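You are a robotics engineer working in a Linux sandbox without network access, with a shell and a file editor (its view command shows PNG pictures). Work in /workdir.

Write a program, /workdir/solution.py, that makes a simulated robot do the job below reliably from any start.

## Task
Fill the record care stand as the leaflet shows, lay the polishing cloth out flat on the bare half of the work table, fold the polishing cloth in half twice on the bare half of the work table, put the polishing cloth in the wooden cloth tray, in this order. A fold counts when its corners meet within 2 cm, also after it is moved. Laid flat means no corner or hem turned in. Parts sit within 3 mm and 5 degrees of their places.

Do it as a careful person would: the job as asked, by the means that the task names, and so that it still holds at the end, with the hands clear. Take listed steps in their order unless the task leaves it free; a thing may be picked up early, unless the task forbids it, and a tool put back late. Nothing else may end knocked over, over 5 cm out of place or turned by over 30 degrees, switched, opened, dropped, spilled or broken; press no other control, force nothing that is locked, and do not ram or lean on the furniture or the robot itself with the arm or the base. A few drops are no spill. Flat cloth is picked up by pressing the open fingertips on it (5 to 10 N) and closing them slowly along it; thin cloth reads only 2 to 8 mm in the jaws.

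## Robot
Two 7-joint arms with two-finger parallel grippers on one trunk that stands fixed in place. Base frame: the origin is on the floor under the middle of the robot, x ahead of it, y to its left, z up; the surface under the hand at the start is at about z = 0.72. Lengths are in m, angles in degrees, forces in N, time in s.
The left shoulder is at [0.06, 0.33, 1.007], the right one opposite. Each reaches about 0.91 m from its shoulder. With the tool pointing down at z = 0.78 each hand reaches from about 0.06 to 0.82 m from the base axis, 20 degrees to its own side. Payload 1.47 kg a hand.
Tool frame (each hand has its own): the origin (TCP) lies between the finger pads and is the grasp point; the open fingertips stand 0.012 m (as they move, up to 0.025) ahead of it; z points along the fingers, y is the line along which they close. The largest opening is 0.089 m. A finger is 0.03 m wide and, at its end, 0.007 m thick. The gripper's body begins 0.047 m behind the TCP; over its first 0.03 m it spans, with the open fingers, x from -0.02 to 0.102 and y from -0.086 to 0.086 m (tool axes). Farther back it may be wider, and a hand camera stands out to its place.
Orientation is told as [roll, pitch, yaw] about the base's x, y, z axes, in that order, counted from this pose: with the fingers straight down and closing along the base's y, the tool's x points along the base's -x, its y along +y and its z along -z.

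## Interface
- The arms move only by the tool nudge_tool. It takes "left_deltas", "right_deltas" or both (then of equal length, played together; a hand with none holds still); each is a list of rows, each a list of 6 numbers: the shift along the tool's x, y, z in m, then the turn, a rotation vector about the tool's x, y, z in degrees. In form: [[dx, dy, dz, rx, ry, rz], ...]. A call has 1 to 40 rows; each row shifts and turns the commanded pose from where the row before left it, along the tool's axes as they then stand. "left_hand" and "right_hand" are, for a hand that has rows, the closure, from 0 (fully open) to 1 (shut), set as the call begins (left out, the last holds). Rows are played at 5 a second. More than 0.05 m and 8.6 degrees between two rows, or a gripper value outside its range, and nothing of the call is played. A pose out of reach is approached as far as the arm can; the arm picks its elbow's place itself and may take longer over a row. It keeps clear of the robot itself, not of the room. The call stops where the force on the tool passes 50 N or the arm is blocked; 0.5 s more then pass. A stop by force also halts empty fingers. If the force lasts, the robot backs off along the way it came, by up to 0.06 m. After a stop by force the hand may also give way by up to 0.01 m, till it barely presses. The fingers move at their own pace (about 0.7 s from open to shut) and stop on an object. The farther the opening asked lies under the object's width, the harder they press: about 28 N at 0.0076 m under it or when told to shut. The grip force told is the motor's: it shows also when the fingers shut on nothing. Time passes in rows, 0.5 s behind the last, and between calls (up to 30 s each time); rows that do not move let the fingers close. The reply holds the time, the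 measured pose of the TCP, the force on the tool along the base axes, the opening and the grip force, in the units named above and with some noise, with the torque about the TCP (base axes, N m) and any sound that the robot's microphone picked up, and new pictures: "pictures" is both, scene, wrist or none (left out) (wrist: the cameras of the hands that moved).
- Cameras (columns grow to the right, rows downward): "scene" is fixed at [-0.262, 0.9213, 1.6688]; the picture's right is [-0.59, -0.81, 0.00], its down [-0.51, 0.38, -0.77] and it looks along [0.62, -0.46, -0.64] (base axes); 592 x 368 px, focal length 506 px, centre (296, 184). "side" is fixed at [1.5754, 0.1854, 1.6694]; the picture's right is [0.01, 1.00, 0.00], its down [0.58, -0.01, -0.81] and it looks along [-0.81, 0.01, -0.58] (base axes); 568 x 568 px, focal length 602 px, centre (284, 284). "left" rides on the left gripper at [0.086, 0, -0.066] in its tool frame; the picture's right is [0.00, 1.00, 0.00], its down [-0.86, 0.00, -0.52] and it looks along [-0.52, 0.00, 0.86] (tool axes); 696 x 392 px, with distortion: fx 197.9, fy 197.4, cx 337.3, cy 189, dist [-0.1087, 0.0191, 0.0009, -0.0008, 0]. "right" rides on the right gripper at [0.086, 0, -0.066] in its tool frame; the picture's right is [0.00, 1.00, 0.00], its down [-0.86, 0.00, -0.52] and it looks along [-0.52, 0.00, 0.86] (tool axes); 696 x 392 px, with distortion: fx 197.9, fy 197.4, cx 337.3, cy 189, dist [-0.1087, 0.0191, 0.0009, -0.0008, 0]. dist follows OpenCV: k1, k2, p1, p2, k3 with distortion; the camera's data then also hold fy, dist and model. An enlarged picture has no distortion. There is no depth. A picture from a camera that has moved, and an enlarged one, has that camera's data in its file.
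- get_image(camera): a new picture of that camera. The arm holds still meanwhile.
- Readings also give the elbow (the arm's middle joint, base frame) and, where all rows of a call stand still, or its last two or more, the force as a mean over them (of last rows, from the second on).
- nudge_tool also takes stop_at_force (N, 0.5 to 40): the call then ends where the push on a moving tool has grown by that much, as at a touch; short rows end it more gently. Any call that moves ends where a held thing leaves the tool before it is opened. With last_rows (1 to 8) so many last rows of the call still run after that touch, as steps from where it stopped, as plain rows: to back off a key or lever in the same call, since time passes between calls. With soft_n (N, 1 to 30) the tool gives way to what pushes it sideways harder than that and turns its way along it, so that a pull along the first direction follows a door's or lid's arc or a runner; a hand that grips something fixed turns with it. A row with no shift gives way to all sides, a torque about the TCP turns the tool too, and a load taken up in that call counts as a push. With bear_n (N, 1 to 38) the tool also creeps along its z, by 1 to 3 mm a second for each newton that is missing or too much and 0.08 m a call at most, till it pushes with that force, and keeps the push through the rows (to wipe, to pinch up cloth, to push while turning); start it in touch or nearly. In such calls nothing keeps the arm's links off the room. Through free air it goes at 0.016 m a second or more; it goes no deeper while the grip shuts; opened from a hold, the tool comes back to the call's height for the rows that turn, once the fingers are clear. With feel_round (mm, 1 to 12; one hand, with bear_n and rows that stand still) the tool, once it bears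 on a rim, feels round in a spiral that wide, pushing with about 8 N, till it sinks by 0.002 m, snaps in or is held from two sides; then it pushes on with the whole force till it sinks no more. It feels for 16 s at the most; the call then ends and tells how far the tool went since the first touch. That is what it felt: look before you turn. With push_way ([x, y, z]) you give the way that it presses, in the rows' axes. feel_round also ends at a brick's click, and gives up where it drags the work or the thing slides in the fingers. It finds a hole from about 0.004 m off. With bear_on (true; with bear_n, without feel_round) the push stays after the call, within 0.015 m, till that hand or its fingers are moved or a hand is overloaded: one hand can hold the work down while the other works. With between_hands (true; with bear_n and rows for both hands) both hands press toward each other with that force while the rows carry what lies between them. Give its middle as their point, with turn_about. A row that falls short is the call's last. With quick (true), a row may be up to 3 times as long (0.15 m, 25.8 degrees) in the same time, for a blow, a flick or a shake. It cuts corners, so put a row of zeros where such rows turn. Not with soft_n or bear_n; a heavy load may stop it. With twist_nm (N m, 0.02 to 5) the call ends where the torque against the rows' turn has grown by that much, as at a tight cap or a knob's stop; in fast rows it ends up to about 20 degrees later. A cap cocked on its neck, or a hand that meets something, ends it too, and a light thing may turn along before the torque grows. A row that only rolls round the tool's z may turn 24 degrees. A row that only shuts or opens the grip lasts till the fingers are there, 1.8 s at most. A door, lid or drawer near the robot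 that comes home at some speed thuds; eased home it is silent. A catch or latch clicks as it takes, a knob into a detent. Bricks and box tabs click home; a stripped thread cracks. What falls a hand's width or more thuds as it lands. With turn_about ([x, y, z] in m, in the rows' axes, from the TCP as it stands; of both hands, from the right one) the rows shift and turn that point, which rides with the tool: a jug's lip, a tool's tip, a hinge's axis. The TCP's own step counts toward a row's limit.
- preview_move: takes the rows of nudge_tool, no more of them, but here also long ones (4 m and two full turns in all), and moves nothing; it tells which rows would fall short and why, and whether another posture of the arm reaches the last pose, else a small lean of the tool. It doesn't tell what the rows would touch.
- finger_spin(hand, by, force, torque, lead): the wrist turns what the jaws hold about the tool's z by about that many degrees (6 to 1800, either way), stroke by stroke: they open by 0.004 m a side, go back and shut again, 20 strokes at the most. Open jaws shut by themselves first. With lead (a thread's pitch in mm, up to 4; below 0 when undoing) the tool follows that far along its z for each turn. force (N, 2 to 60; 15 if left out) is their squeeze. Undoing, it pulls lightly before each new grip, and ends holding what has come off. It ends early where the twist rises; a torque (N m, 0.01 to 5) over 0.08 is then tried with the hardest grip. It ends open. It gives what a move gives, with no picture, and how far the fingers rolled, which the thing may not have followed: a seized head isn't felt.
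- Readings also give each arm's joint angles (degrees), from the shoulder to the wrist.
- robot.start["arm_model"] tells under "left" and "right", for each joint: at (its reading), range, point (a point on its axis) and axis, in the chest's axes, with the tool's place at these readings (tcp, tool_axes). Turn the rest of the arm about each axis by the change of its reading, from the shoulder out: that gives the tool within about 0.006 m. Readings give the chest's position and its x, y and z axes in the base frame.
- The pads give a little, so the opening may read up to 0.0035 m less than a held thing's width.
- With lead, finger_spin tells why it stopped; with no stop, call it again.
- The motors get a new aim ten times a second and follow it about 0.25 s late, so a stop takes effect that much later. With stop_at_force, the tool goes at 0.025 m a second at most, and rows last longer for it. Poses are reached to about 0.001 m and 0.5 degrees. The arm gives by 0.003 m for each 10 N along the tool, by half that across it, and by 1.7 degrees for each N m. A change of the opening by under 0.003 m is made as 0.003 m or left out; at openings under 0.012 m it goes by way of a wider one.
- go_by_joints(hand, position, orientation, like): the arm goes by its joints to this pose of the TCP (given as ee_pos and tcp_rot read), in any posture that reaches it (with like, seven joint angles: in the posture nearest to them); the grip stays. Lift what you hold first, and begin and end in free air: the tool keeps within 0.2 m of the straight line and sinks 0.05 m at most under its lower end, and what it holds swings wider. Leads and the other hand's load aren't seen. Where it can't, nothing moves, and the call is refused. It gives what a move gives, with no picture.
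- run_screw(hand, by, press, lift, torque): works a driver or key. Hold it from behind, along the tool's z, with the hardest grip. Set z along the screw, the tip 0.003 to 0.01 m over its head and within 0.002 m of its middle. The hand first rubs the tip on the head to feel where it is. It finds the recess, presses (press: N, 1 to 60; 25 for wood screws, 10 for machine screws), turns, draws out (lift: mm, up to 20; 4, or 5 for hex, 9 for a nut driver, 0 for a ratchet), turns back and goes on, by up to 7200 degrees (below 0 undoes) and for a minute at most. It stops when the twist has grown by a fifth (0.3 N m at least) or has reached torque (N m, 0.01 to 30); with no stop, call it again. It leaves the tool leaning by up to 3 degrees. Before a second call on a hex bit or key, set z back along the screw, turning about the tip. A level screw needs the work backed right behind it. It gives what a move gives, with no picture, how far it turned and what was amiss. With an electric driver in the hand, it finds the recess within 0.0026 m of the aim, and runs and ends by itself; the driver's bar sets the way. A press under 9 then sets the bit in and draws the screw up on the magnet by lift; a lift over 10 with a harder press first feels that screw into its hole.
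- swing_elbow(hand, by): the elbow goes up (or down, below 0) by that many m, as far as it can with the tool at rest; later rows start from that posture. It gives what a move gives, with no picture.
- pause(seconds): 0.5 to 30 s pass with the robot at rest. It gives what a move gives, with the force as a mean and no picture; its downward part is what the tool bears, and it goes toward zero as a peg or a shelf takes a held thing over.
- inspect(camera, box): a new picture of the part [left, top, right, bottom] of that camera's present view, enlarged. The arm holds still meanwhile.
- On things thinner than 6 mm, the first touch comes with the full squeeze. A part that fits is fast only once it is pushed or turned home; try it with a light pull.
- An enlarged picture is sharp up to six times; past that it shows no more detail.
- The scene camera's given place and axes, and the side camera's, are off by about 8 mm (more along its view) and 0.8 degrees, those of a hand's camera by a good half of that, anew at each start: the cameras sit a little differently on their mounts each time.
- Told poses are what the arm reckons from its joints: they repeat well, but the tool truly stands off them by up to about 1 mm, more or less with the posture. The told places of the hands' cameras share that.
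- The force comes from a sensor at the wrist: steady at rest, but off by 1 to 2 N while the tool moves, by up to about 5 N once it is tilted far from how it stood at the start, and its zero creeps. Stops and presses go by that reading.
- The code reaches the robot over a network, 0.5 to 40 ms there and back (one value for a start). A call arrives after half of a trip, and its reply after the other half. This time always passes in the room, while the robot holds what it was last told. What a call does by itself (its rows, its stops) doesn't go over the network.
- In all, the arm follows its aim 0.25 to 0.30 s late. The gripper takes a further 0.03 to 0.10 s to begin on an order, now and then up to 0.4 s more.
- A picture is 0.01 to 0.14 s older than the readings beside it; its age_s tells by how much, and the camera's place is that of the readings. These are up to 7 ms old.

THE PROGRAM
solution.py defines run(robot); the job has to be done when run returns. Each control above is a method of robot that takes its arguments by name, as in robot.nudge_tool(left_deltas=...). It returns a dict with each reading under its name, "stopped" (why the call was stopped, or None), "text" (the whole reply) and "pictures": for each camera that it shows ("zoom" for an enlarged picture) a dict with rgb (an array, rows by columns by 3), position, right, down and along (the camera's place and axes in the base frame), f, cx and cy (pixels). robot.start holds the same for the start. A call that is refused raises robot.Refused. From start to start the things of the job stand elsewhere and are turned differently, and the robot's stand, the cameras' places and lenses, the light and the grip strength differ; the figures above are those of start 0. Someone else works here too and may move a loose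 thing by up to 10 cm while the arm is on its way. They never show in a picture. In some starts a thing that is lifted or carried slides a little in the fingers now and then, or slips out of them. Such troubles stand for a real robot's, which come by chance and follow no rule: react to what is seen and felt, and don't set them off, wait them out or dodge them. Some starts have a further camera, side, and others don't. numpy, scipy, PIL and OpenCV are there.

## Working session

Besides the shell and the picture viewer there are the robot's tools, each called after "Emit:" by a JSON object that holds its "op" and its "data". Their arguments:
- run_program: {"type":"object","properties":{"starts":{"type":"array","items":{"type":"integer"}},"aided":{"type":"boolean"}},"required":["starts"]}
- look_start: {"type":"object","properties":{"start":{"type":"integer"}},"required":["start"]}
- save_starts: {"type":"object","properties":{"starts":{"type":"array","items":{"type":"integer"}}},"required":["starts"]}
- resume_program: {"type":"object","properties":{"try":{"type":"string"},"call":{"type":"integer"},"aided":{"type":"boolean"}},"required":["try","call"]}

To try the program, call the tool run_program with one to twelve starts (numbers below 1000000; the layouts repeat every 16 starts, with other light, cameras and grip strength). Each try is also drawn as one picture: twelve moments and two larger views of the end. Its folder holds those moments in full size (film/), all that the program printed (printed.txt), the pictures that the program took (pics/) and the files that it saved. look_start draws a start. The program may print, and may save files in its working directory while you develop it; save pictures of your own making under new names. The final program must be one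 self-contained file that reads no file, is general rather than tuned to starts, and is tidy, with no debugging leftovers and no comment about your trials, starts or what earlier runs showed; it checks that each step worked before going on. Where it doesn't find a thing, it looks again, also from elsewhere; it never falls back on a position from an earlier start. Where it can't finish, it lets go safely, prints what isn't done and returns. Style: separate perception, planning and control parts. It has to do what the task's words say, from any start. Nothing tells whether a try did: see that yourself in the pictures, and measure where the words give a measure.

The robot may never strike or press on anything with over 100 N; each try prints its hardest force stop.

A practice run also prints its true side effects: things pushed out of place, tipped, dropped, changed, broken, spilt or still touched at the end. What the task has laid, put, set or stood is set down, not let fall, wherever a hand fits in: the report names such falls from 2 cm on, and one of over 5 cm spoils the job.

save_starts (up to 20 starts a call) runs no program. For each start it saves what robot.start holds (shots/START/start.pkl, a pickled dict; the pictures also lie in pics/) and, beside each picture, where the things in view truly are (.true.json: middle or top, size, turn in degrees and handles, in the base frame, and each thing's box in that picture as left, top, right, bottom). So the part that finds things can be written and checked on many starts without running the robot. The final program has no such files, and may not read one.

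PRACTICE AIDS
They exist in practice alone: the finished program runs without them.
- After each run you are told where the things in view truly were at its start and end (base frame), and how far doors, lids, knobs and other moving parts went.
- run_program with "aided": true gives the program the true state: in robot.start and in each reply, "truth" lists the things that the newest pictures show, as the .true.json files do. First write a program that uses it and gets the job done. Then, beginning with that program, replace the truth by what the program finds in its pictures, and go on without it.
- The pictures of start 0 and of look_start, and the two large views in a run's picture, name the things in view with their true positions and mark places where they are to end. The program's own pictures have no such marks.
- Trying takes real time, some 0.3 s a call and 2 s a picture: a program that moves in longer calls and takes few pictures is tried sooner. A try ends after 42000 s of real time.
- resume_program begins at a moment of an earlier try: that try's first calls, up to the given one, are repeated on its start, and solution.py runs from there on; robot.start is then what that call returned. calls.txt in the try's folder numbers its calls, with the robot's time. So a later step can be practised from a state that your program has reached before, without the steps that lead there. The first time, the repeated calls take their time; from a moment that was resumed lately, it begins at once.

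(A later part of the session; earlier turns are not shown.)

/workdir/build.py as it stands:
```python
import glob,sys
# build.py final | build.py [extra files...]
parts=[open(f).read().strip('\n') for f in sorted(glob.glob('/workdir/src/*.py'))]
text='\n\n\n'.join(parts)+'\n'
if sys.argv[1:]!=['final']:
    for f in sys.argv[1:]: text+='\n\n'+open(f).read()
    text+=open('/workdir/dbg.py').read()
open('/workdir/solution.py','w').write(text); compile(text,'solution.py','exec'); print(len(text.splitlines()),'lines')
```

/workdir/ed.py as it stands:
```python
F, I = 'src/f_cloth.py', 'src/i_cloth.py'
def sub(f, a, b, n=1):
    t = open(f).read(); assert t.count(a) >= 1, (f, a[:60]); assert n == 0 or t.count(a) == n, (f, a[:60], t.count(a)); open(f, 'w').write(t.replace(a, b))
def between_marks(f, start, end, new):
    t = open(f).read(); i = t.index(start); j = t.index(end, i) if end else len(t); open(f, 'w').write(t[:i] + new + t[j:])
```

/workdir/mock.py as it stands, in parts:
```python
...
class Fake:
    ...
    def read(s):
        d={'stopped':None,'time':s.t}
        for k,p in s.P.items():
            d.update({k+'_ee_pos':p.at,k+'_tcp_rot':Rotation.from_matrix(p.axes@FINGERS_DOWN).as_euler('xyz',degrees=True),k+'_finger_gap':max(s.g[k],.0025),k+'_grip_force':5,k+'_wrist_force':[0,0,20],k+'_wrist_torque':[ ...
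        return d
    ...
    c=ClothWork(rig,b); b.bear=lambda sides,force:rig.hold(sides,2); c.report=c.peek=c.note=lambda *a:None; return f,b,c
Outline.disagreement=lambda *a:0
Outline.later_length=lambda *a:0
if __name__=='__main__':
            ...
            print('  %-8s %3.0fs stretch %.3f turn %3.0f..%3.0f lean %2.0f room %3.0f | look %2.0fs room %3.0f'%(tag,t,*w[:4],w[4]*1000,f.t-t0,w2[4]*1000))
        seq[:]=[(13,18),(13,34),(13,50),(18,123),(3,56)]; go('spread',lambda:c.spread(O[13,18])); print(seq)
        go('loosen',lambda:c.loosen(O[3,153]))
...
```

```bash
cd /workdir && python - <<'E'
from ed import *
sub('mock.py',"k+'_wrist_force'","k+'_grip_force':5,k+'_wrist_force'")
sub('mock.py',"Outline.disagreement=lambda *a:0","Outline.disagreement=lambda *a:0\nOutline.later_length=lambda *a:0")
sub('mock.py',"seq[:]=[(13,18),(13,34),(13,50),(18,104),(3,56)]","seq[:]=[(13,18),(13,34),(13,50),(18,123),(3,56)]")
E
tail -22 xq.py | cut -c1-170; cat e2.py; python build.py xp.py xq.py e2.py; python mock.py
```

```text
ClothWork.note = _note

def state(c, size, name, height=0.004):
    o = c.observe(height=height); f = fit_oblong(o, size); sg = side_gaps(o, f, size) * 1000
    log('  SEEN', name, 'area %.2f' % (o.area / CLOTH_SIDE ** 2), f.at[:2] * 1000, '%.1f' % heading(f.axes[:, 0]), 'sides', sg.min(1), sg.max(1))
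    planpic(o.view, o, name, [f.world(CORNERS * [*size, 0] / 2)]); k = _BENCH[0].frame.local(np.array(_TRUTH['polishing cloth']['own_corners'])); log('  MEET %.0f' % (100
def peek(rig, name):
    b = _BENCH[0]; snap(rig, 'side' if 'side' in rig.lenses else 'scene', b.frame.world([[x, y, z] for x in (0.05, 0.3) for y in ((-0.13, 0.13) if name == 'hang' else (-0
    tc()
def _peek(self, name, v=0):
    log('  GAPS', name, [(round(self.rig.gap(s) * 1000, 1), round(self.rig.grip(s))) for s in BOTH], 'LEN %.0f' % (v * 1000) if v else '')
    if name in ('pinched', 'taken'): jaws(self.rig, name, ['left' if name == 'pinched' else 'right'])
    if name in ('top', 'stretched'): snap(self.rig, 'side' if 'side' in self.rig.lenses else 'scene', self.bench.frame.world([[x, y, z] for x in (0.05, 0.2) for y in (-0.
ClothWork.peek = _peek
def jaws(rig, name, sides=BOTH):
    for s in sides: snap(rig, s, rig.pose(s).world([[x, y, z] for x in (0, 0.03) for y in (-0.05, 0.05) for z in (-0.015, 0.07)]), name + '_' + s)
    tc()
def zoomat(rig, cam, p, half, name):
    b = _BENCH[0]; snap(rig, cam, b.frame.world(np.array(p) + half * np.array([[x, y, z] for x in (-1, 1) for y in (-1, 1) for z in (0, .5)])), name)
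def closeup(rig, side, p, yaw, name, half=0.035, back=0.12, h=0.12):
    b = _BENCH[0]; eye = b.frame.world(np.array(p) - back * about_up(yaw)[:, 0] + UP * h); ax = tool_axes(0, -25, heading(b.frame.axes[:, 0]) + yaw)
    b.travel({side: within_reach(side, Pose(eye - ax @ HAND_CAMERA.at, ax))}, 0.06, {side: 0.0}); zoomat(rig, side, p, half, name)
CAP = 300
if START in (1, 3, 5, 25, 30, 32): SPREADING["right"] = 120
_tns0 = ClothWork.take_next_step
def _capped(self):
    if self.rig.readings['time'] > CAP + (0, 30, 50)[self.folds]: self.report(self.find_cloth()); raise Unfinished('dev time cap')
    return _tns0(self)
ClothWork.take_next_step = _capped
def run(robot):
    rig = Rig(robot); b = dev_bench(rig, True); c = ClothWork(rig, b)
    try: c.finish(); log('FINISHED')
    except Unfinished as e: log('UNFINISHED', e)
    tc()
2371 lines
(0.47, 0.48)
  spread   155s stretch 0.634 turn  18..290 lean 40 room  11 | look  4s room 104
[]
  loosen    36s stretch 0.619 turn  19..321 lean 40 room 9000 | look  7s room 9000
  near      42s stretch 0.632 turn  20..133 lean 32 room  33 | look  5s room  40
  smooth    27s stretch 0.629 turn  20..129 lean 24 room  40 | look  5s room  97
  comb180   23s stretch 0.625 turn  20..134 lean 18 room  36 | look  5s room  47
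  pull      12s stretch 0.593 turn  20..107 lean  3 room 9000 | look  4s room 9000
  fold1     26s stretch 0.627 turn  20..133 lean  3 room  38 | look  5s room  38
  shift     14s stretch 0.595 turn  20..200 lean  3 room 9000 | look  4s room 9000
  fold2     69s stretch 0.628 turn  20..315 lean  3 room  -1 | look  9s room 160
  press     15s stretch 0.570 turn  48..130 lean  0 room  40 | look  4s room  40
  away      20s stretch 0.588 turn  19..207 lean  4 room 9000 | look  6s room 9000
(0.47, 0.38)
  spread   155s stretch 0.637 turn  15..281 lean 26 room  10 | look  4s room  98
[]
  loosen    36s stretch 0.626 turn  27..311 lean 26 room 9000 | look  8s room 9000
  near      42s stretch 0.631 turn  28..123 lean 22 room  33 | look  5s room  40
  smooth    27s stretch 0.629 turn  28..120 lean 13 room  40 | look  5s room  97
  comb180   23s stretch 0.633 turn  28..125 lean  8 room  36 | look  5s room  40
  pull      12s stretch 0.626 turn  28..116 lean  3 room 9000 | look  4s room 9000
  fold1     26s stretch 0.627 turn  28..124 lean  3 room  38 | look  5s room  38
  shift     14s stretch 0.628 turn  29..210 lean  3 room 9000 | look  4s room 9000
  fold2     70s stretch 0.630 turn  29..306 lean  3 room  -1 | look  9s room 160
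  press     15s stretch 0.518 turn  48..121 lean  0 room  40 | look  4s room  40
  away      21s stretch 0.621 turn  27..198 lean  4 room 9000 | look  6s room 9000
(0.32, 0.38)
  spread   154s stretch 0.632 turn  25..289 lean 15 room  11 | look  4s room 114
[]
  loosen    36s stretch 0.632 turn  35..318 lean  6 room 9000 | look  8s room 9000
  near      42s stretch 0.600 turn  36..137 lean  3 room  33 | look  5s room  40
  smooth    26s stretch 0.544 turn  36..131 lean  3 room  40 | look  5s room  97
  comb180   23s stretch 0.528 turn  36..140 lean  3 room  36 | look  5s room  36
  comb0     24s stretch 0.536 turn  36..141 lean  3 room  26 | look  5s room  26
  pull      12s stretch 0.517 turn  36..123 lean  3 room 9000 | look  4s room 9000
  fold1     25s stretch 0.518 turn  36..139 lean  3 room  38 | look  5s room  38
  shift     14s stretch 0.520 turn  36..219 lean  3 room 9000 | look  4s room 9000
  fold2     70s stretch 0.521 turn  36..321 lean  3 room  -1 | look  9s room 160
  press     15s stretch 0.391 turn  48..132 lean  0 room  40 | look  3s room  40
  away      21s stretch 0.514 turn  35..204 lean  4 room 9000 | look  6s room 9000
(0.32, 0.53)
  spread   154s stretch 0.626 turn  17..300 lean 28 room  11 | look  4s room 114
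[]
  loosen    35s stretch 0.626 turn  18..300 lean 28 room 177 | look  7s room 9000
  near      42s stretch 0.632 turn  19..150 lean  8 room  33 | look  5s room  40
  smooth    27s stretch 0.612 turn  19..144 lean  3 room  40 | look  5s room  97
  comb180   23s stretch 0.604 turn  19..152 lean  3 room  36 | look  5s room  36
  comb0     24s stretch 0.614 turn  19..153 lean  3 room  26 | look  5s room  26
  pull      12s stretch 0.465 turn  19..107 lean  3 room 9000 | look  4s room 9000
  fold1     26s stretch 0.541 turn  19..151 lean  3 room  38 | look  5s room  38
  shift     14s stretch 0.468 turn  20..201 lean  3 room 9000 | look  4s room 9000
  fold2     69s stretch 0.548 turn  20..332 lean  3 room  -1 | look  9s room 160
  press     15s stretch 0.492 turn  48..145 lean  0 room  40 | look  4s room  40
  away      20s stretch 0.465 turn  18..220 lean  4 room 9000 | look  6s room 9000
```

```bash
cd /workdir; ls STOPFILE 2>/dev/null
```

```text
(no output)
```

Emit:
{"op": "run_program", "data": {"starts": [32,1,18,3,4,5,7,25,27,29,30,13], "aided": true}}

```text
start 32: the program ran to its end; ended at 332 s after 178 calls; force stops 0; side effects: none; picture: runs/086_start32/film.png
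truly, at the start (base frame, m): record wash bottle middle [0.53, 0.615, 0.8], turned -90.0 degrees; stylus fluid vial middle [0.45, 0.435, 0.78], turned -90.0 degrees; record weight middle [0.525, 0.53, 0.766], turned -90.0 degrees; single adaptor middle [0.448, 0.496, 0.754], turned -90.0 degrees; velvet record brush middle [0.447, 0.596, 0.763], turned -86.0 degrees; bubble level middle [0.52, 0.445, 0.757], turned -90.0 degrees; polishing cloth middle [0.554, 0.234, 0.742], its own corners [[0.574, 0.213, 0.721], [0.636, 0.168, 0.725], [0.55, 0.274, 0.721], [0.449, 0.256, 0.721]], 21% lying open; bare half of the work table top [0.65, 0.46, 0.72], turned -90.0 degrees; tray top [0.518, -0.177, 0.725], turned -98.0 degrees; cream care board middle [0.565, 0.53, 0.734], turned -90.0 degrees; record care stand middle [0.65, 0.53, 0.76], turned -90.0 degrees; wooden cloth tray middle [0.518, -0.177, 0.731], turned -98.0 degrees
truly, at the end (base frame, m): record wash bottle middle [0.53, 0.615, 0.8], turned -90.0 degrees; stylus fluid vial middle [0.45, 0.435, 0.78], turned -90.0 degrees; record weight middle [0.525, 0.53, 0.766], turned -90.0 degrees; single adaptor middle [0.448, 0.496, 0.754], turned -90.0 degrees; velvet record brush middle [0.447, 0.596, 0.763], turned -86.0 degrees; bubble level middle [0.52, 0.445, 0.757], turned -90.0 degrees; polishing cloth middle [0.52, -0.174, 0.728], its own corners [[0.603, -0.106, 0.733], [0.601, -0.113, 0.726], [0.601, -0.106, 0.727], [0.599, -0.106, 0.732]], 26% lying open; bare half of the work table top [0.65, 0.46, 0.72], turned -90.0 degrees; tray top [0.518, -0.177, 0.725], turned -98.0 degrees; wooden cloth tray middle [0.518, -0.177, 0.731], turned -98.0 degrees
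truly, parts that move: badge die slide slides from 0 (shut) to 100 (open) mm: 0 at the start, 0 to 0 on the way, 0 at the end; badge press plunger slides from 0 (shut) to 31 (open) mm: -0 at the start, -0 to -0 on the way, -0 at the end

start 1: the program ran to its end; ended at 361 s after 187 calls; force stops 0; side effects: none; picture: runs/086_start1/film.png
truly, at the start (base frame, m): record wash bottle middle [0.63, 0.465, 0.8], turned -90.0 degrees; stylus fluid vial middle [0.55, 0.285, 0.78], turned -90.0 degrees; record weight middle [0.625, 0.38, 0.766], turned -90.0 degrees; single adaptor middle [0.548, 0.346, 0.754], turned -90.0 degrees; velvet record brush middle [0.547, 0.446, 0.763], turned -86.0 degrees; bubble level middle [0.62, 0.295, 0.757], turned -90.0 degrees; polishing cloth middle [0.654, 0.084, 0.742], its own corners [[0.674, 0.063, 0.721], [0.736, 0.018, 0.725], [0.65, 0.124, 0.721], [0.548, 0.106, 0.721]], 21% lying open; bare half of the work table top [0.75, 0.31, 0.72], turned -90.0 degrees; tray top [0.616, -0.298, 0.725], turned -94.0 degrees; cream care board middle [0.665, 0.38, 0.734], turned -90.0 degrees; record care stand middle [0.75, 0.38, 0.76], turned -90.0 degrees; wooden cloth tray middle [0.616, -0.298, 0.731], turned -94.0 degrees
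truly, at the end (base frame, m): record wash bottle middle [0.63, 0.465, 0.8], turned -90.0 degrees; stylus fluid vial middle [0.55, 0.285, 0.78], turned -90.0 degrees; record weight middle [0.625, 0.38, 0.766], turned -90.0 degrees; single adaptor middle [0.548, 0.346, 0.754], turned -90.0 degrees; velvet record brush middle [0.547, 0.446, 0.763], turned -86.0 degrees; bubble level middle [0.62, 0.295, 0.757], turned -90.0 degrees; polishing cloth middle [0.697, 0.079, 0.723], its own corners [[0.522, -0.028, 0.721], [0.75, -0.077, 0.736], [0.708, 0.188, 0.722], [0.594, 0.24, 0.731]], 71% lying open; bare half of the work table top [0.75, 0.31, 0.72], turned -90.0 degrees; tray top [0.616, -0.298, 0.725], turned -94.0 degrees; wooden cloth tray middle [0.616, -0.298, 0.731], turned -94.0 degrees
truly, parts that move: badge die slide slides from 0 (shut) to 100 (open) mm: 0 at the start, 0 to 0 on the way, 0 at the end; badge press plunger slides from 0 (shut) to 31 (open) mm: -0 at the start, -0 to -0 on the way, -0 at the end

start 18: the program ran to its end; ended at 315 s after 169 calls; force stops 0; side effects: none; picture: runs/086_start18/film.png
truly, at the start (base frame, m): record wash bottle middle [0.58, 0.515, 0.8], turned -90.0 degrees; stylus fluid vial middle [0.5, 0.335, 0.78], turned -90.0 degrees; record weight middle [0.575, 0.43, 0.766], turned -90.0 degrees; single adaptor middle [0.498, 0.396, 0.754], turned -90.0 degrees; velvet record brush middle [0.497, 0.496, 0.763], turned -86.0 degrees; bubble level middle [0.57, 0.345, 0.757], turned -90.0 degrees; polishing cloth middle [0.604, 0.134, 0.742], its own corners [[0.624, 0.113, 0.721], [0.686, 0.068, 0.725], [0.6, 0.174, 0.721], [0.499, 0.156, 0.721]], 21% lying open; bare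 half of the work table top [0.7, 0.36, 0.72], turned -90.0 degrees; tray top [0.553, -0.254, 0.725], turned -89.0 degrees; wooden cloth tray middle [0.553, -0.254, 0.731], turned -89.0 degrees; cream care board middle [0.615, 0.43, 0.734], turned -90.0 degrees
truly, at the end (base frame, m): record wash bottle middle [0.58, 0.515, 0.8], turned -90.0 degrees; stylus fluid vial middle [0.5, 0.335, 0.78], turned -90.0 degrees; record weight middle [0.575, 0.43, 0.766], turned -90.0 degrees; single adaptor middle [0.498, 0.396, 0.754], turned -90.0 degrees; velvet record brush middle [0.497, 0.496, 0.763], turned -86.0 degrees; bubble level middle [0.57, 0.345, 0.757], turned -90.0 degrees; polishing cloth middle [0.654, 0.127, 0.727], its own corners [[0.691, 0.212, 0.726], [0.675, -0.038, 0.754], [0.768, 0.228, 0.726], [0.471, 0.226, 0.721]], 45% lying open; bare half of the work table top [0.7, 0.36, 0.72], turned -90.0 degrees; tray top [0.553, -0.254, 0.725], turned -89.0 degrees; wooden cloth tray middle [0.553, -0.254, 0.731], turned -89.0 degrees
truly, parts that move: badge die slide slides from 0 (shut) to 100 (open) mm: 0 at the start, 0 to 0 on the way, 0 at the end; badge press plunger slides from 0 (shut) to 31 (open) mm: -0 at the start, -0 to -0 on the way, -0 at the end

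start 3: the program ran to its end; ended at 331 s after 181 calls; force stops 0; side effects: none; picture: runs/086_start3/film.png
truly, at the start (base frame, m): record wash bottle middle [0.63, 0.565, 0.8], turned -90.0 degrees; stylus fluid vial middle [0.55, 0.385, 0.78], turned -90.0 degrees; record weight middle [0.625, 0.48, 0.766], turned -90.0 degrees; single adaptor middle [0.548, 0.446, 0.754], turned -90.0 degrees; velvet record brush middle [0.547, 0.546, 0.763], turned -86.0 degrees; bubble level middle [0.62, 0.395, 0.757], turned -90.0 degrees; polishing cloth middle [0.654, 0.184, 0.742], its own corners [[0.674, 0.163, 0.721], [0.736, 0.118, 0.725], [0.65, 0.224, 0.721], [0.549, 0.206, 0.721]], 21% lying open; bare half of the work table top [0.75, 0.41, 0.72], turned -90.0 degrees; tray top [0.617, -0.22, 0.725], turned -90.0 degrees; wooden cloth tray middle [0.617, -0.22, 0.731], turned -90.0 degrees; cream care board middle [0.665, 0.48, 0.734], turned -90.0 degrees
truly, at the end (base frame, m): record wash bottle middle [0.63, 0.565, 0.8], turned -90.0 degrees; stylus fluid vial middle [0.55, 0.385, 0.78], turned -90.0 degrees; record weight middle [0.625, 0.48, 0.766], turned -90.0 degrees; single adaptor middle [0.548, 0.446, 0.754], turned -90.0 degrees; velvet record brush middle [0.547, 0.546, 0.763], turned -86.0 degrees; bubble level middle [0.62, 0.395, 0.757], turned -90.0 degrees; polishing cloth middle [0.741, 0.107, 0.729], its own corners [[0.776, 0.279, 0.729], [0.575, 0.093, 0.721], [0.751, 0.169, 0.726], [0.724, 0.056, 0.732]], 33% lying open; bare half of the work table top [0.75, 0.41, 0.72], turned -90.0 degrees; tray top [0.617, -0.22, 0.725], turned -90.0 degrees; wooden cloth tray middle [0.617, -0.22, 0.731],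 turned -90.0 degrees
truly, parts that move: badge die slide slides from 0 (shut) to 100 (open) mm: 0 at the start, 0 to 0 on the way, 0 at the end; badge press plunger slides from 0 (shut) to 31 (open) mm: -0 at the start, -0 to -0 on the way, -0 at the end

start 4: the program ran to its end; ended at 390 s after 213 calls; force stops 0; side effects: none; picture: runs/086_start4/film.png
truly, at the start (base frame, m): record wash bottle middle [0.58, 0.465, 0.8], turned -90.0 degrees; stylus fluid vial middle [0.5, 0.285, 0.78], turned -90.0 degrees; record weight middle [0.575, 0.38, 0.766], turned -90.0 degrees; single adaptor middle [0.498, 0.346, 0.754], turned -90.0 degrees; velvet record brush middle [0.497, 0.446, 0.763], turned -86.0 degrees; bubble level middle [0.57, 0.295, 0.757], turned -90.0 degrees; polishing cloth middle [0.604, 0.084, 0.742], its own corners [[0.624, 0.063, 0.721], [0.686, 0.018, 0.725], [0.6, 0.124, 0.721], [0.498, 0.106, 0.721]], 21% lying open; bare half of the work table top [0.7, 0.31, 0.72], turned -90.0 degrees; tray top [0.576, -0.257, 0.725], turned -91.0 degrees; cream care board middle [0.615, 0.38, 0.734], turned -90.0 degrees; record care stand middle [0.7, 0.38, 0.76], turned -90.0 degrees
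truly, at the end (base frame, m): record wash bottle middle [0.58, 0.465, 0.8], turned -90.0 degrees; stylus fluid vial middle [0.5, 0.285, 0.78], turned -90.0 degrees; record weight middle [0.575, 0.38, 0.766], turned -90.0 degrees; single adaptor middle [0.498, 0.346, 0.754], turned -90.0 degrees; velvet record brush middle [0.497, 0.446, 0.763], turned -86.0 degrees; bubble level middle [0.57, 0.295, 0.757], turned -90.0 degrees; polishing cloth middle [0.673, 0.057, 0.732], its own corners [[0.732, -0.047, 0.742], [0.652, -0.025, 0.721], [0.519, 0.115, 0.721], [0.675, 0.161, 0.721]], 30% lying open; bare half of the work table top [0.7, 0.31, 0.72], turned -90.0 degrees; tray top [0.576, -0.257, 0.725], turned -91.0 degrees; wooden cloth tray middle [0.576, -0.257, 0.731], turned -91.0 degrees
truly, parts that move: badge die slide slides from 0 (shut) to 100 (open) mm: 0 at the start, 0 to 0 on the way, 0 at the end; badge press plunger slides from 0 (shut) to 31 (open) mm: -0 at the start, -0 to -0 on the way, -0 at the end

start 5: the program ran to its end; ended at 378 s after 212 calls; force stops 0; side effects: none; picture: runs/086_start5/film.png
truly, at the start (base frame, m): record wash bottle middle [0.48, 0.565, 0.8], turned -90.0 degrees; stylus fluid vial middle [0.4, 0.385, 0.78], turned -90.0 degrees; record weight middle [0.475, 0.48, 0.766], turned -90.0 degrees; single adaptor middle [0.398, 0.446, 0.754], turned -90.0 degrees; velvet record brush middle [0.397, 0.546, 0.763], turned -86.0 degrees; bubble level middle [0.47, 0.395, 0.757], turned -90.0 degrees; polishing cloth middle [0.504, 0.184, 0.742], its own corners [[0.524, 0.163, 0.721], [0.586, 0.118, 0.725], [0.5, 0.224, 0.721], [0.399, 0.206, 0.721]], 21% lying open; bare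 half of the work table top [0.6, 0.41, 0.72], turned -90.0 degrees; tray top [0.453, -0.154, 0.725], turned -92.0 degrees; cream care board middle [0.515, 0.48, 0.734], turned -90.0 degrees; record care stand middle [0.6, 0.48, 0.76], turned -90.0 degrees; wooden cloth tray middle [0.453, -0.154, 0.731], turned -92.0 degrees
truly, at the end (base frame, m): record wash bottle middle [0.48, 0.565, 0.8], turned -90.0 degrees; stylus fluid vial middle [0.4, 0.385, 0.78], turned -90.0 degrees; record weight middle [0.475, 0.48, 0.766], turned -90.0 degrees; single adaptor middle [0.398, 0.446, 0.754], turned -90.0 degrees; velvet record brush middle [0.397, 0.546, 0.763], turned -86.0 degrees; bubble level middle [0.47, 0.395, 0.757], turned -90.0 degrees; polishing cloth middle [0.54, 0.161, 0.725], its own corners [[0.613, 0.239, 0.731], [0.644, 0.063, 0.739], [0.445, 0.043, 0.721], [0.386, 0.191, 0.735]], 59% lying open; bare half of the work table top [0.6, 0.41, 0.72], turned -90.0 degrees; tray top [0.453, -0.154, 0.725], turned -92.0 degrees; wooden cloth tray middle [0.453, -0.154, 0.731], turned -92.0 degrees
truly, parts that move: badge die slide slides from 0 (shut) to 100 (open) mm: 0 at the start, 0 to 0 on the way, 0 at the end; badge press plunger slides from 0 (shut) to 31 (open) mm: -0 at the start, -0 to -0 on the way, -0 at the end

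start 7: the program ran to its end; ended at 367 s after 205 calls; force stops 0; side effects: none; picture: runs/086_start7/film.png
truly, at the start (base frame, m): record wash bottle middle [0.63, 0.515, 0.8], turned -90.0 degrees; stylus fluid vial middle [0.55, 0.335, 0.78], turned -90.0 degrees; record weight middle [0.625, 0.43, 0.766], turned -90.0 degrees; single adaptor middle [0.548, 0.396, 0.754], turned -90.0 degrees; velvet record brush middle [0.547, 0.496, 0.763], turned -86.0 degrees; bubble level middle [0.62, 0.345, 0.757], turned -90.0 degrees; polishing cloth middle [0.654, 0.134, 0.742], its own corners [[0.674, 0.113, 0.721], [0.736, 0.068, 0.725], [0.65, 0.174, 0.721], [0.549, 0.156, 0.721]], 21% lying open; bare half of the work table top [0.75, 0.36, 0.72], turned -90.0 degrees; tray top [0.622, -0.26, 0.725], turned -89.0 degrees; cream care board middle [0.665, 0.43, 0.734], turned -90.0 degrees
truly, at the end (base frame, m): record wash bottle middle [0.63, 0.515, 0.8], turned -90.0 degrees; stylus fluid vial middle [0.55, 0.335, 0.78], turned -90.0 degrees; record weight middle [0.625, 0.43, 0.766], turned -90.0 degrees; single adaptor middle [0.548, 0.396, 0.754], turned -90.0 degrees; velvet record brush middle [0.547, 0.496, 0.763], turned -86.0 degrees; bubble level middle [0.62, 0.345, 0.757], turned -90.0 degrees; polishing cloth middle [0.626, -0.258, 0.728], its own corners [[0.703, -0.182, 0.73], [0.699, -0.196, 0.726], [0.699, -0.178, 0.726], [0.702, -0.184, 0.729]], 26% lying open; bare half of the work table top [0.75, 0.36, 0.72], turned -90.0 degrees; tray top [0.622, -0.26, 0.725], turned -89.0 degrees; wooden cloth tray middle [0.622, -0.26, 0.731], turned -89.0 degrees
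truly, parts that move: badge die slide slides from 0 (shut) to 100 (open) mm: 0 at the start, 0 to 0 on the way, 0 at the end; badge press plunger slides from 0 (shut) to 31 (open) mm: -0 at the start, -0 to -0 on the way, -0 at the end

start 25: the program ran to its end; ended at 332 s after 173 calls; force stops 0; side effects: none; picture: runs/086_start25/film.png
truly, at the start (base frame, m): record wash bottle middle [0.53, 0.465, 0.8], turned -90.0 degrees; stylus fluid vial middle [0.45, 0.285, 0.78], turned -90.0 degrees; record weight middle [0.525, 0.38, 0.766], turned -90.0 degrees; single adaptor middle [0.448, 0.346, 0.754], turned -90.0 degrees; velvet record brush middle [0.447, 0.446, 0.763], turned -86.0 degrees; bubble level middle [0.52, 0.295, 0.757], turned -90.0 degrees; polishing cloth middle [0.554, 0.085, 0.742], its own corners [[0.574, 0.063, 0.721], [0.636, 0.018, 0.725], [0.55, 0.124, 0.721], [0.448, 0.106, 0.721]], 21% lying open; bare half of the work table top [0.65, 0.31, 0.72], turned -90.0 degrees; tray top [0.507, -0.275, 0.725], turned -88.0 degrees; cream care board middle [0.565, 0.38, 0.734], turned -90.0 degrees; record care stand middle [0.65, 0.38, 0.76], turned -90.0 degrees; wooden cloth tray middle [0.507, -0.275, 0.731], turned -88.0 degrees
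truly, at the end (base frame, m): record wash bottle middle [0.53, 0.465, 0.8], turned -90.0 degrees; stylus fluid vial middle [0.45, 0.285, 0.78], turned -90.0 degrees; record weight middle [0.525, 0.38, 0.766], turned -90.0 degrees; single adaptor middle [0.448, 0.346, 0.754], turned -90.0 degrees; velvet record brush middle [0.447, 0.446, 0.763], turned -86.0 degrees; bubble level middle [0.52, 0.295, 0.757], turned -90.0 degrees; polishing cloth middle [0.646, 0.073, 0.727], its own corners [[0.537, 0.251, 0.721], [0.619, 0.143, 0.721], [0.641, -0.139, 0.721], [0.691, 0.112, 0.721]], 37% lying open; bare half of the work table top [0.65, 0.31, 0.72], turned -90.0 degrees; tray top [0.507, -0.275, 0.725], turned -88.0 degrees; wooden cloth tray middle [0.507, -0.275, 0.731], turned -88.0 degrees
truly, parts that move: badge die slide slides from 0 (shut) to 100 (open) mm: 0 at the start, 0 to 0 on the way, 0 at the end; badge press plunger slides from 0 (shut) to 31 (open) mm: -0 at the start, -0 to -0 on the way, -0 at the end

start 27: the program ran to its end; ended at 360 s after 186 calls; force stops 0; side effects: none; picture: runs/086_start27/film.png
truly, at the start (base frame, m): record wash bottle middle [0.63, 0.515, 0.8], turned -90.0 degrees; stylus fluid vial middle [0.55, 0.335, 0.78], turned -90.0 degrees; record weight middle [0.625, 0.43, 0.766], turned -90.0 degrees; single adaptor middle [0.548, 0.396, 0.754], turned -90.0 degrees; velvet record brush middle [0.547, 0.496, 0.763], turned -86.0 degrees; bubble level middle [0.62, 0.345, 0.757], turned -90.0 degrees; polishing cloth middle [0.654, 0.134, 0.742], its own corners [[0.674, 0.113, 0.721], [0.736, 0.068, 0.725], [0.65, 0.174, 0.721], [0.549, 0.156, 0.721]], 21% lying open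; bare half of the work table top [0.75, 0.36, 0.72], turned -90.0 degrees; tray top [0.605, -0.218, 0.725], turned -92.0 degrees; cream care board middle [0.665, 0.43, 0.734], turned -90.0 degrees; record care stand middle [0.75, 0.43, 0.76], turned -90.0 degrees
truly, at the end (base frame, m): record wash bottle middle [0.63, 0.515, 0.8], turned -90.0 degrees; stylus fluid vial middle [0.55, 0.335, 0.78], turned -90.0 degrees; record weight middle [0.625, 0.43, 0.766], turned -90.0 degrees; single adaptor middle [0.548, 0.396, 0.754], turned -90.0 degrees; velvet record brush middle [0.547, 0.496, 0.763], turned -86.0 degrees; bubble level middle [0.62, 0.345, 0.757], turned -90.0 degrees; polishing cloth middle [0.727, 0.129, 0.729], its own corners [[0.758, 0.188, 0.721], [0.575, 0.164, 0.728], [0.653, 0.105, 0.727], [0.751, -0.011, 0.739]], 40% lying open; bare half of the work table top [0.75, 0.36, 0.72], turned -90.0 degrees; tray top [0.605, -0.218, 0.725], turned -92.0 degrees; wooden cloth tray middle [0.605, -0.218, 0.731], turned -92.0 degrees; leaflet middle [0.939, 0.29, 0.853], turned -92.0 degrees
truly, parts that move: badge die slide slides from 0 (shut) to 100 (open) mm: 0 at the start, 0 to 0 on the way, 0 at the end; badge press plunger slides from 0 (shut) to 31 (open) mm: -0 at the start, -0 to -0 on the way, -0 at the end

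start 29: the program ran to its end; ended at 331 s after 181 calls; force stops 0; side effects: none; picture: runs/086_start29/film.png
truly, at the start (base frame, m): record wash bottle middle [0.48, 0.465, 0.8], turned -90.0 degrees; stylus fluid vial middle [0.4, 0.285, 0.78], turned -90.0 degrees; record weight middle [0.475, 0.38, 0.766], turned -90.0 degrees; single adaptor middle [0.398, 0.346, 0.754], turned -90.0 degrees; velvet record brush middle [0.397, 0.446, 0.763], turned -86.0 degrees; bubble level middle [0.47, 0.295, 0.757], turned -90.0 degrees; polishing cloth middle [0.504, 0.084, 0.742], its own corners [[0.524, 0.063, 0.721], [0.586, 0.018, 0.725], [0.5, 0.124, 0.721], [0.398, 0.106, 0.721]], 21% lying open; bare half of the work table top [0.6, 0.31, 0.72], turned -90.0 degrees; tray top [0.458, -0.29, 0.725], turned -88.0 degrees; cream care board middle [0.515, 0.38, 0.734], turned -90.0 degrees; record care stand middle [0.6, 0.38, 0.76], turned -90.0 degrees
truly, at the end (base frame, m): record wash bottle middle [0.48, 0.465, 0.8], turned -90.0 degrees; stylus fluid vial middle [0.4, 0.285, 0.78], turned -90.0 degrees; record weight middle [0.475, 0.38, 0.766], turned -90.0 degrees; single adaptor middle [0.398, 0.346, 0.754], turned -90.0 degrees; velvet record brush middle [0.397, 0.446, 0.763], turned -86.0 degrees; bubble level middle [0.47, 0.295, 0.757], turned -90.0 degrees; polishing cloth middle [0.576, 0.033, 0.73], its own corners [[0.573, -0.028, 0.721], [0.62, -0.082, 0.722], [0.627, 0.129, 0.734], [0.41, 0.074, 0.749]], 42% lying open; bare half of the work table top [0.6, 0.31, 0.72], turned -90.0 degrees; tray top [0.458, -0.29, 0.725], turned -88.0 degrees; wooden cloth tray middle [0.458, -0.29, 0.731], turned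 -88.0 degrees
truly, parts that move: badge die slide slides from 0 (shut) to 100 (open) mm: 0 at the start, 0 to 0 on the way, 0 at the end; badge press plunger slides from 0 (shut) to 31 (open) mm: -0 at the start, -0 to -0 on the way, -0 at the end

start 30: the program ran to its end; ended at 380 s after 198 calls; force stops 1, the hardest at 50 N; side effects: none; picture: runs/086_start30/film.png
truly, at the start (base frame, m): record wash bottle middle [0.48, 0.615, 0.8], turned -90.0 degrees; stylus fluid vial middle [0.4, 0.435, 0.78], turned -90.0 degrees; record weight middle [0.475, 0.53, 0.766], turned -90.0 degrees; single adaptor middle [0.398, 0.496, 0.754], turned -90.0 degrees; velvet record brush middle [0.397, 0.596, 0.763], turned -86.0 degrees; bubble level middle [0.47, 0.445, 0.757], turned -90.0 degrees; polishing cloth middle [0.504, 0.235, 0.742], its own corners [[0.524, 0.213, 0.721], [0.586, 0.168, 0.725], [0.5, 0.274, 0.721], [0.398, 0.256, 0.721]], 21% lying open; bare half of the work table top [0.6, 0.46, 0.72], turned -90.0 degrees; tray top [0.468, -0.133, 0.725], turned -97.0 degrees; cream care board middle [0.515, 0.53, 0.734], turned -90.0 degrees; record care stand middle [0.6, 0.53, 0.76], turned -90.0 degrees; wooden cloth tray middle [0.468, -0.133, 0.731], turned -97.0 degrees; leaflet middle [0.807, 0.34, 0.853], turned -95.0 degrees; badge press plunger middle [0.87, -0.04, 0.857], slid to -0.0 (shut 0.0, open 0.031)
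truly, at the end (base frame, m): record wash bottle middle [0.48, 0.615, 0.8], turned -90.0 degrees; stylus fluid vial middle [0.4, 0.435, 0.78], turned -90.0 degrees; record weight middle [0.475, 0.53, 0.766], turned -90.0 degrees; single adaptor middle [0.398, 0.496, 0.754], turned -90.0 degrees; velvet record brush middle [0.397, 0.596, 0.763], turned -86.0 degrees; bubble level middle [0.47, 0.445, 0.757], turned -90.0 degrees; polishing cloth middle [0.613, 0.191, 0.734], its own corners [[0.577, 0.132, 0.721], [0.561, 0.154, 0.725], [0.577, 0.348, 0.721], [0.601, 0.312, 0.724]], 22% lying open; bare half of the work table top [0.6, 0.46, 0.72], turned -90.0 degrees; tray top [0.468, -0.133, 0.725], turned -97.0 degrees; wooden cloth tray middle [0.468, -0.133, 0.731], turned -97.0 degrees; leaflet middle [0.807, 0.34, 0.853], turned -95.0 degrees
truly, parts that move: badge press plunger slides from 0 (shut) to 31 (open) mm: -0 at the start, -0 to -0 on the way, -0 at the end; badge die slide slides from 0 (shut) to 100 (open) mm: 0 at the start, 0 to 0 on the way, 0 at the end

start 13: the program ran to its end; ended at 309 s after 173 calls; force stops 0; side effects: none; picture: runs/086_start13/film.png
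truly, at the start (base frame, m): record wash bottle middle [0.48, 0.465, 0.8], turned -90.0 degrees; stylus fluid vial middle [0.4, 0.285, 0.78], turned -90.0 degrees; record weight middle [0.475, 0.38, 0.766], turned -90.0 degrees; single adaptor middle [0.398, 0.346, 0.754], turned -90.0 degrees; velvet record brush middle [0.397, 0.446, 0.763], turned -86.0 degrees; bubble level middle [0.47, 0.295, 0.757], turned -90.0 degrees; polishing cloth middle [0.504, 0.085, 0.742], its own corners [[0.524, 0.063, 0.721], [0.586, 0.018, 0.725], [0.5, 0.124, 0.721], [0.398, 0.106, 0.721]], 21% lying open; bare half of the work table top [0.6, 0.31, 0.72], turned -90.0 degrees; tray top [0.458, -0.29, 0.725], turned -88.0 degrees; cream care board middle [0.515, 0.38, 0.734], turned -90.0 degrees; record care stand middle [0.6, 0.38, 0.76], turned -90.0 degrees; wooden cloth tray middle [0.458, -0.29, 0.731], turned -88.0 degrees; leaflet middle [0.802, 0.227, 0.853], turned -94.0 degrees
truly, at the end (base frame, m): record wash bottle middle [0.48, 0.465, 0.8], turned -90.0 degrees; stylus fluid vial middle [0.4, 0.285, 0.78], turned -90.0 degrees; record weight middle [0.475, 0.38, 0.766], turned -90.0 degrees; single adaptor middle [0.398, 0.346, 0.754], turned -90.0 degrees; velvet record brush middle [0.397, 0.446, 0.763], turned -86.0 degrees; bubble level middle [0.47, 0.295, 0.757], turned -90.0 degrees; polishing cloth middle [0.513, 0.034, 0.723], its own corners [[0.657, 0.163, 0.721], [0.585, -0.117, 0.743], [0.367, -0.12, 0.721], [0.375, 0.187, 0.721]], 83% lying open; bare half of the work table top [0.6, 0.31, 0.72], turned -90.0 degrees; tray top [0.458, -0.29, 0.725], turned -88.0 degrees; wooden cloth tray middle [0.458, -0.29, 0.731], turned -88.0 degrees
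truly, parts that move: badge die slide slides from 0 (shut) to 100 (open) mm: 0 at the start, 0 to 0 on the way, 0 at the end; badge press plunger slides from 0 (shut) to 31 (open) mm: -0 at the start, -0 to -0 on the way, -0 at the end
```

```bash
cd /workdir && python sq.py 086 | cut -c1-380; grep -h "GAPS pinched" runs/086*/log.txt; grep -B3 "STOP.*50\|STOP.*force on" runs/086_start30/log.txt | cut -c1-200 | head
```

```text
086_start1 [17:21] out [42:26] spr [63:39] spr [84:47] spr [109:47] [113:48] out !nothing [133:47] out [157:35] spr [178:71] spr !short [187:71]  real 3274
086_start13 [17:21] out [44:32] spr [68:48] spr [94:62] spr [115:30] [119:31] out [145:52] spr [169:83] [173:83]  real 2991
086_start18 [17:21] out [42:44] spr [66:59] spr [91:41] spr [114:24] [118:26] out [141:45] spr [165:45] [169:45]  real 3198
086_start25 [17:21] out [36:40] spr [54:80] [58:81] NEAR [88:98] comb_out [104:86] comb_out [121:68] out [143:33] spr [169:35] [173:37]  real 2875
086_start27 [17:21] out [43:35] spr [68:53] spr [92:65] spr [115:25] [119:26] out [142:43] spr [161:76] spr [182:38] [186:40]  real 3839
086_start29 [17:21] out [36:40] spr [61:35] spr [82:54] spr [103:29] [107:29] out [133:50] spr [156:59] spr [177:41] [181:42]  real 3243
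086_start3 [17:21] out !nothing [38:22] out !nothing [63:25] out [82:36] spr [102:42] spr [127:44] spr [154:28] [158:33] out !nothing [181:33]  real 2818
086_start30 [17:21] out !nothing [38:22] out !nothing [65:23] out [87:23] lay_out !short [96:18] out [123:29] spr [149:33] spr [173:32] spr [194:22] [198:22]  real 3389
086_start32 [17:21] out [39:43] spr [60:81] [64:82] NEAR [94:100] F1 [114:51 f1 m321] shift [122:52 f1 m320] F2 [152:26 f2 m20] shift [161:26 f2 m18] put_away [177:26 f2 m10]  real 2463
086_start4 [17:21] out [39:23] out [63:26] spr [91:55] spr !nothing [113:56] out !nothing [139:56] out [163:33] spr [182:64] spr [213:30]  real 3318
086_start5 [17:21] out [36:37] spr [59:41] spr [81:60] spr [106:32] [110:34] out [136:55] spr [163:58] spr [187:77] spr [208:54] [212:59]  real 3761
086_start7 [17:21] out [39:45] spr [63:55] [67:56] NEAR [99:97] smooth [120:100] F1 [139:51 f1 m318] shift [147:51 f1 m318] F2 [180:24 f2 m34] shift [189:25 f2 m34] put_away [205:26 f2 m18]  real 2958
260.9   GAPS pinched [(3.9, 10), (2.4, 27)] LEN 243
291.4   GAPS pinched [(3.3, 15), (4.4, 5)] LEN 244
158.1 #88 nudge 18  r [ 469.8  154.9 1062.6] [-16.8 -10.3 118.7] gap 2.5 g4 F[ -1.4 -33.2 -18.4] 
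158.1    SHORT time: 158.1 left_ee_pos: [0.4861, 0.2216, 1.0905] left_tcp_rot: [-3.8, -4.7, 2.6] left_wrist_force: [2.4, 34.3, 17.3] left_wrist_torque: [-2.36, -0.02, 0.07] left_finger_gap: 0.0 left_g
158.1 < SETBACK lay_out the arm fell short of its goal
159.3 #89 nudge 14  l [ 472.   235.5 1088.4] [-3.6 -4.1  7. ] gap 0.0 g0 F[ 0.9  2.5 -0.7] STOP stopped in row 4 (left hand): the force on the tool passed i
--
259.7   GAPS second [(2.5, 27), (2.1, 26)] 
261.1 #141 nudge 4  l [479.2 100.  824.2] [ 0.2 -0.1 88.5] gap 2.5 g27 F[ 0.1  0.2 -0.2] r [ 471.7 -108.9  824.3] [ -0.2  -0.3 120.1] gap 2.1 g26 F[-0.6  0.3 -0.2] 
264.6 #142 nudge 14  l [ 419.4  303.1 1073.8] [ 0.1 -0.1 90. ] gap 2.5 g27 F[0.  0.5 0. ] r [ 420.2   99.1 1073.5] [  0.2   0.1 120.1] gap 2.1 g27 F[-0.3 -0.2 -0.2] 
266.7 #143 nudge 9 {'stop_at_force': 2.5} l [ 420.1  329.7 1074.1] [ 0.1  0.  90. ] gap 2.5 g27 F[ 0.1 -1.6 -0.2] r [ 420.1   73.9 1074.4] [  0.   -0.2 120.1] gap 2.1 g27 F[-0.3  2.  -0.2] STOP stoppe
--
```

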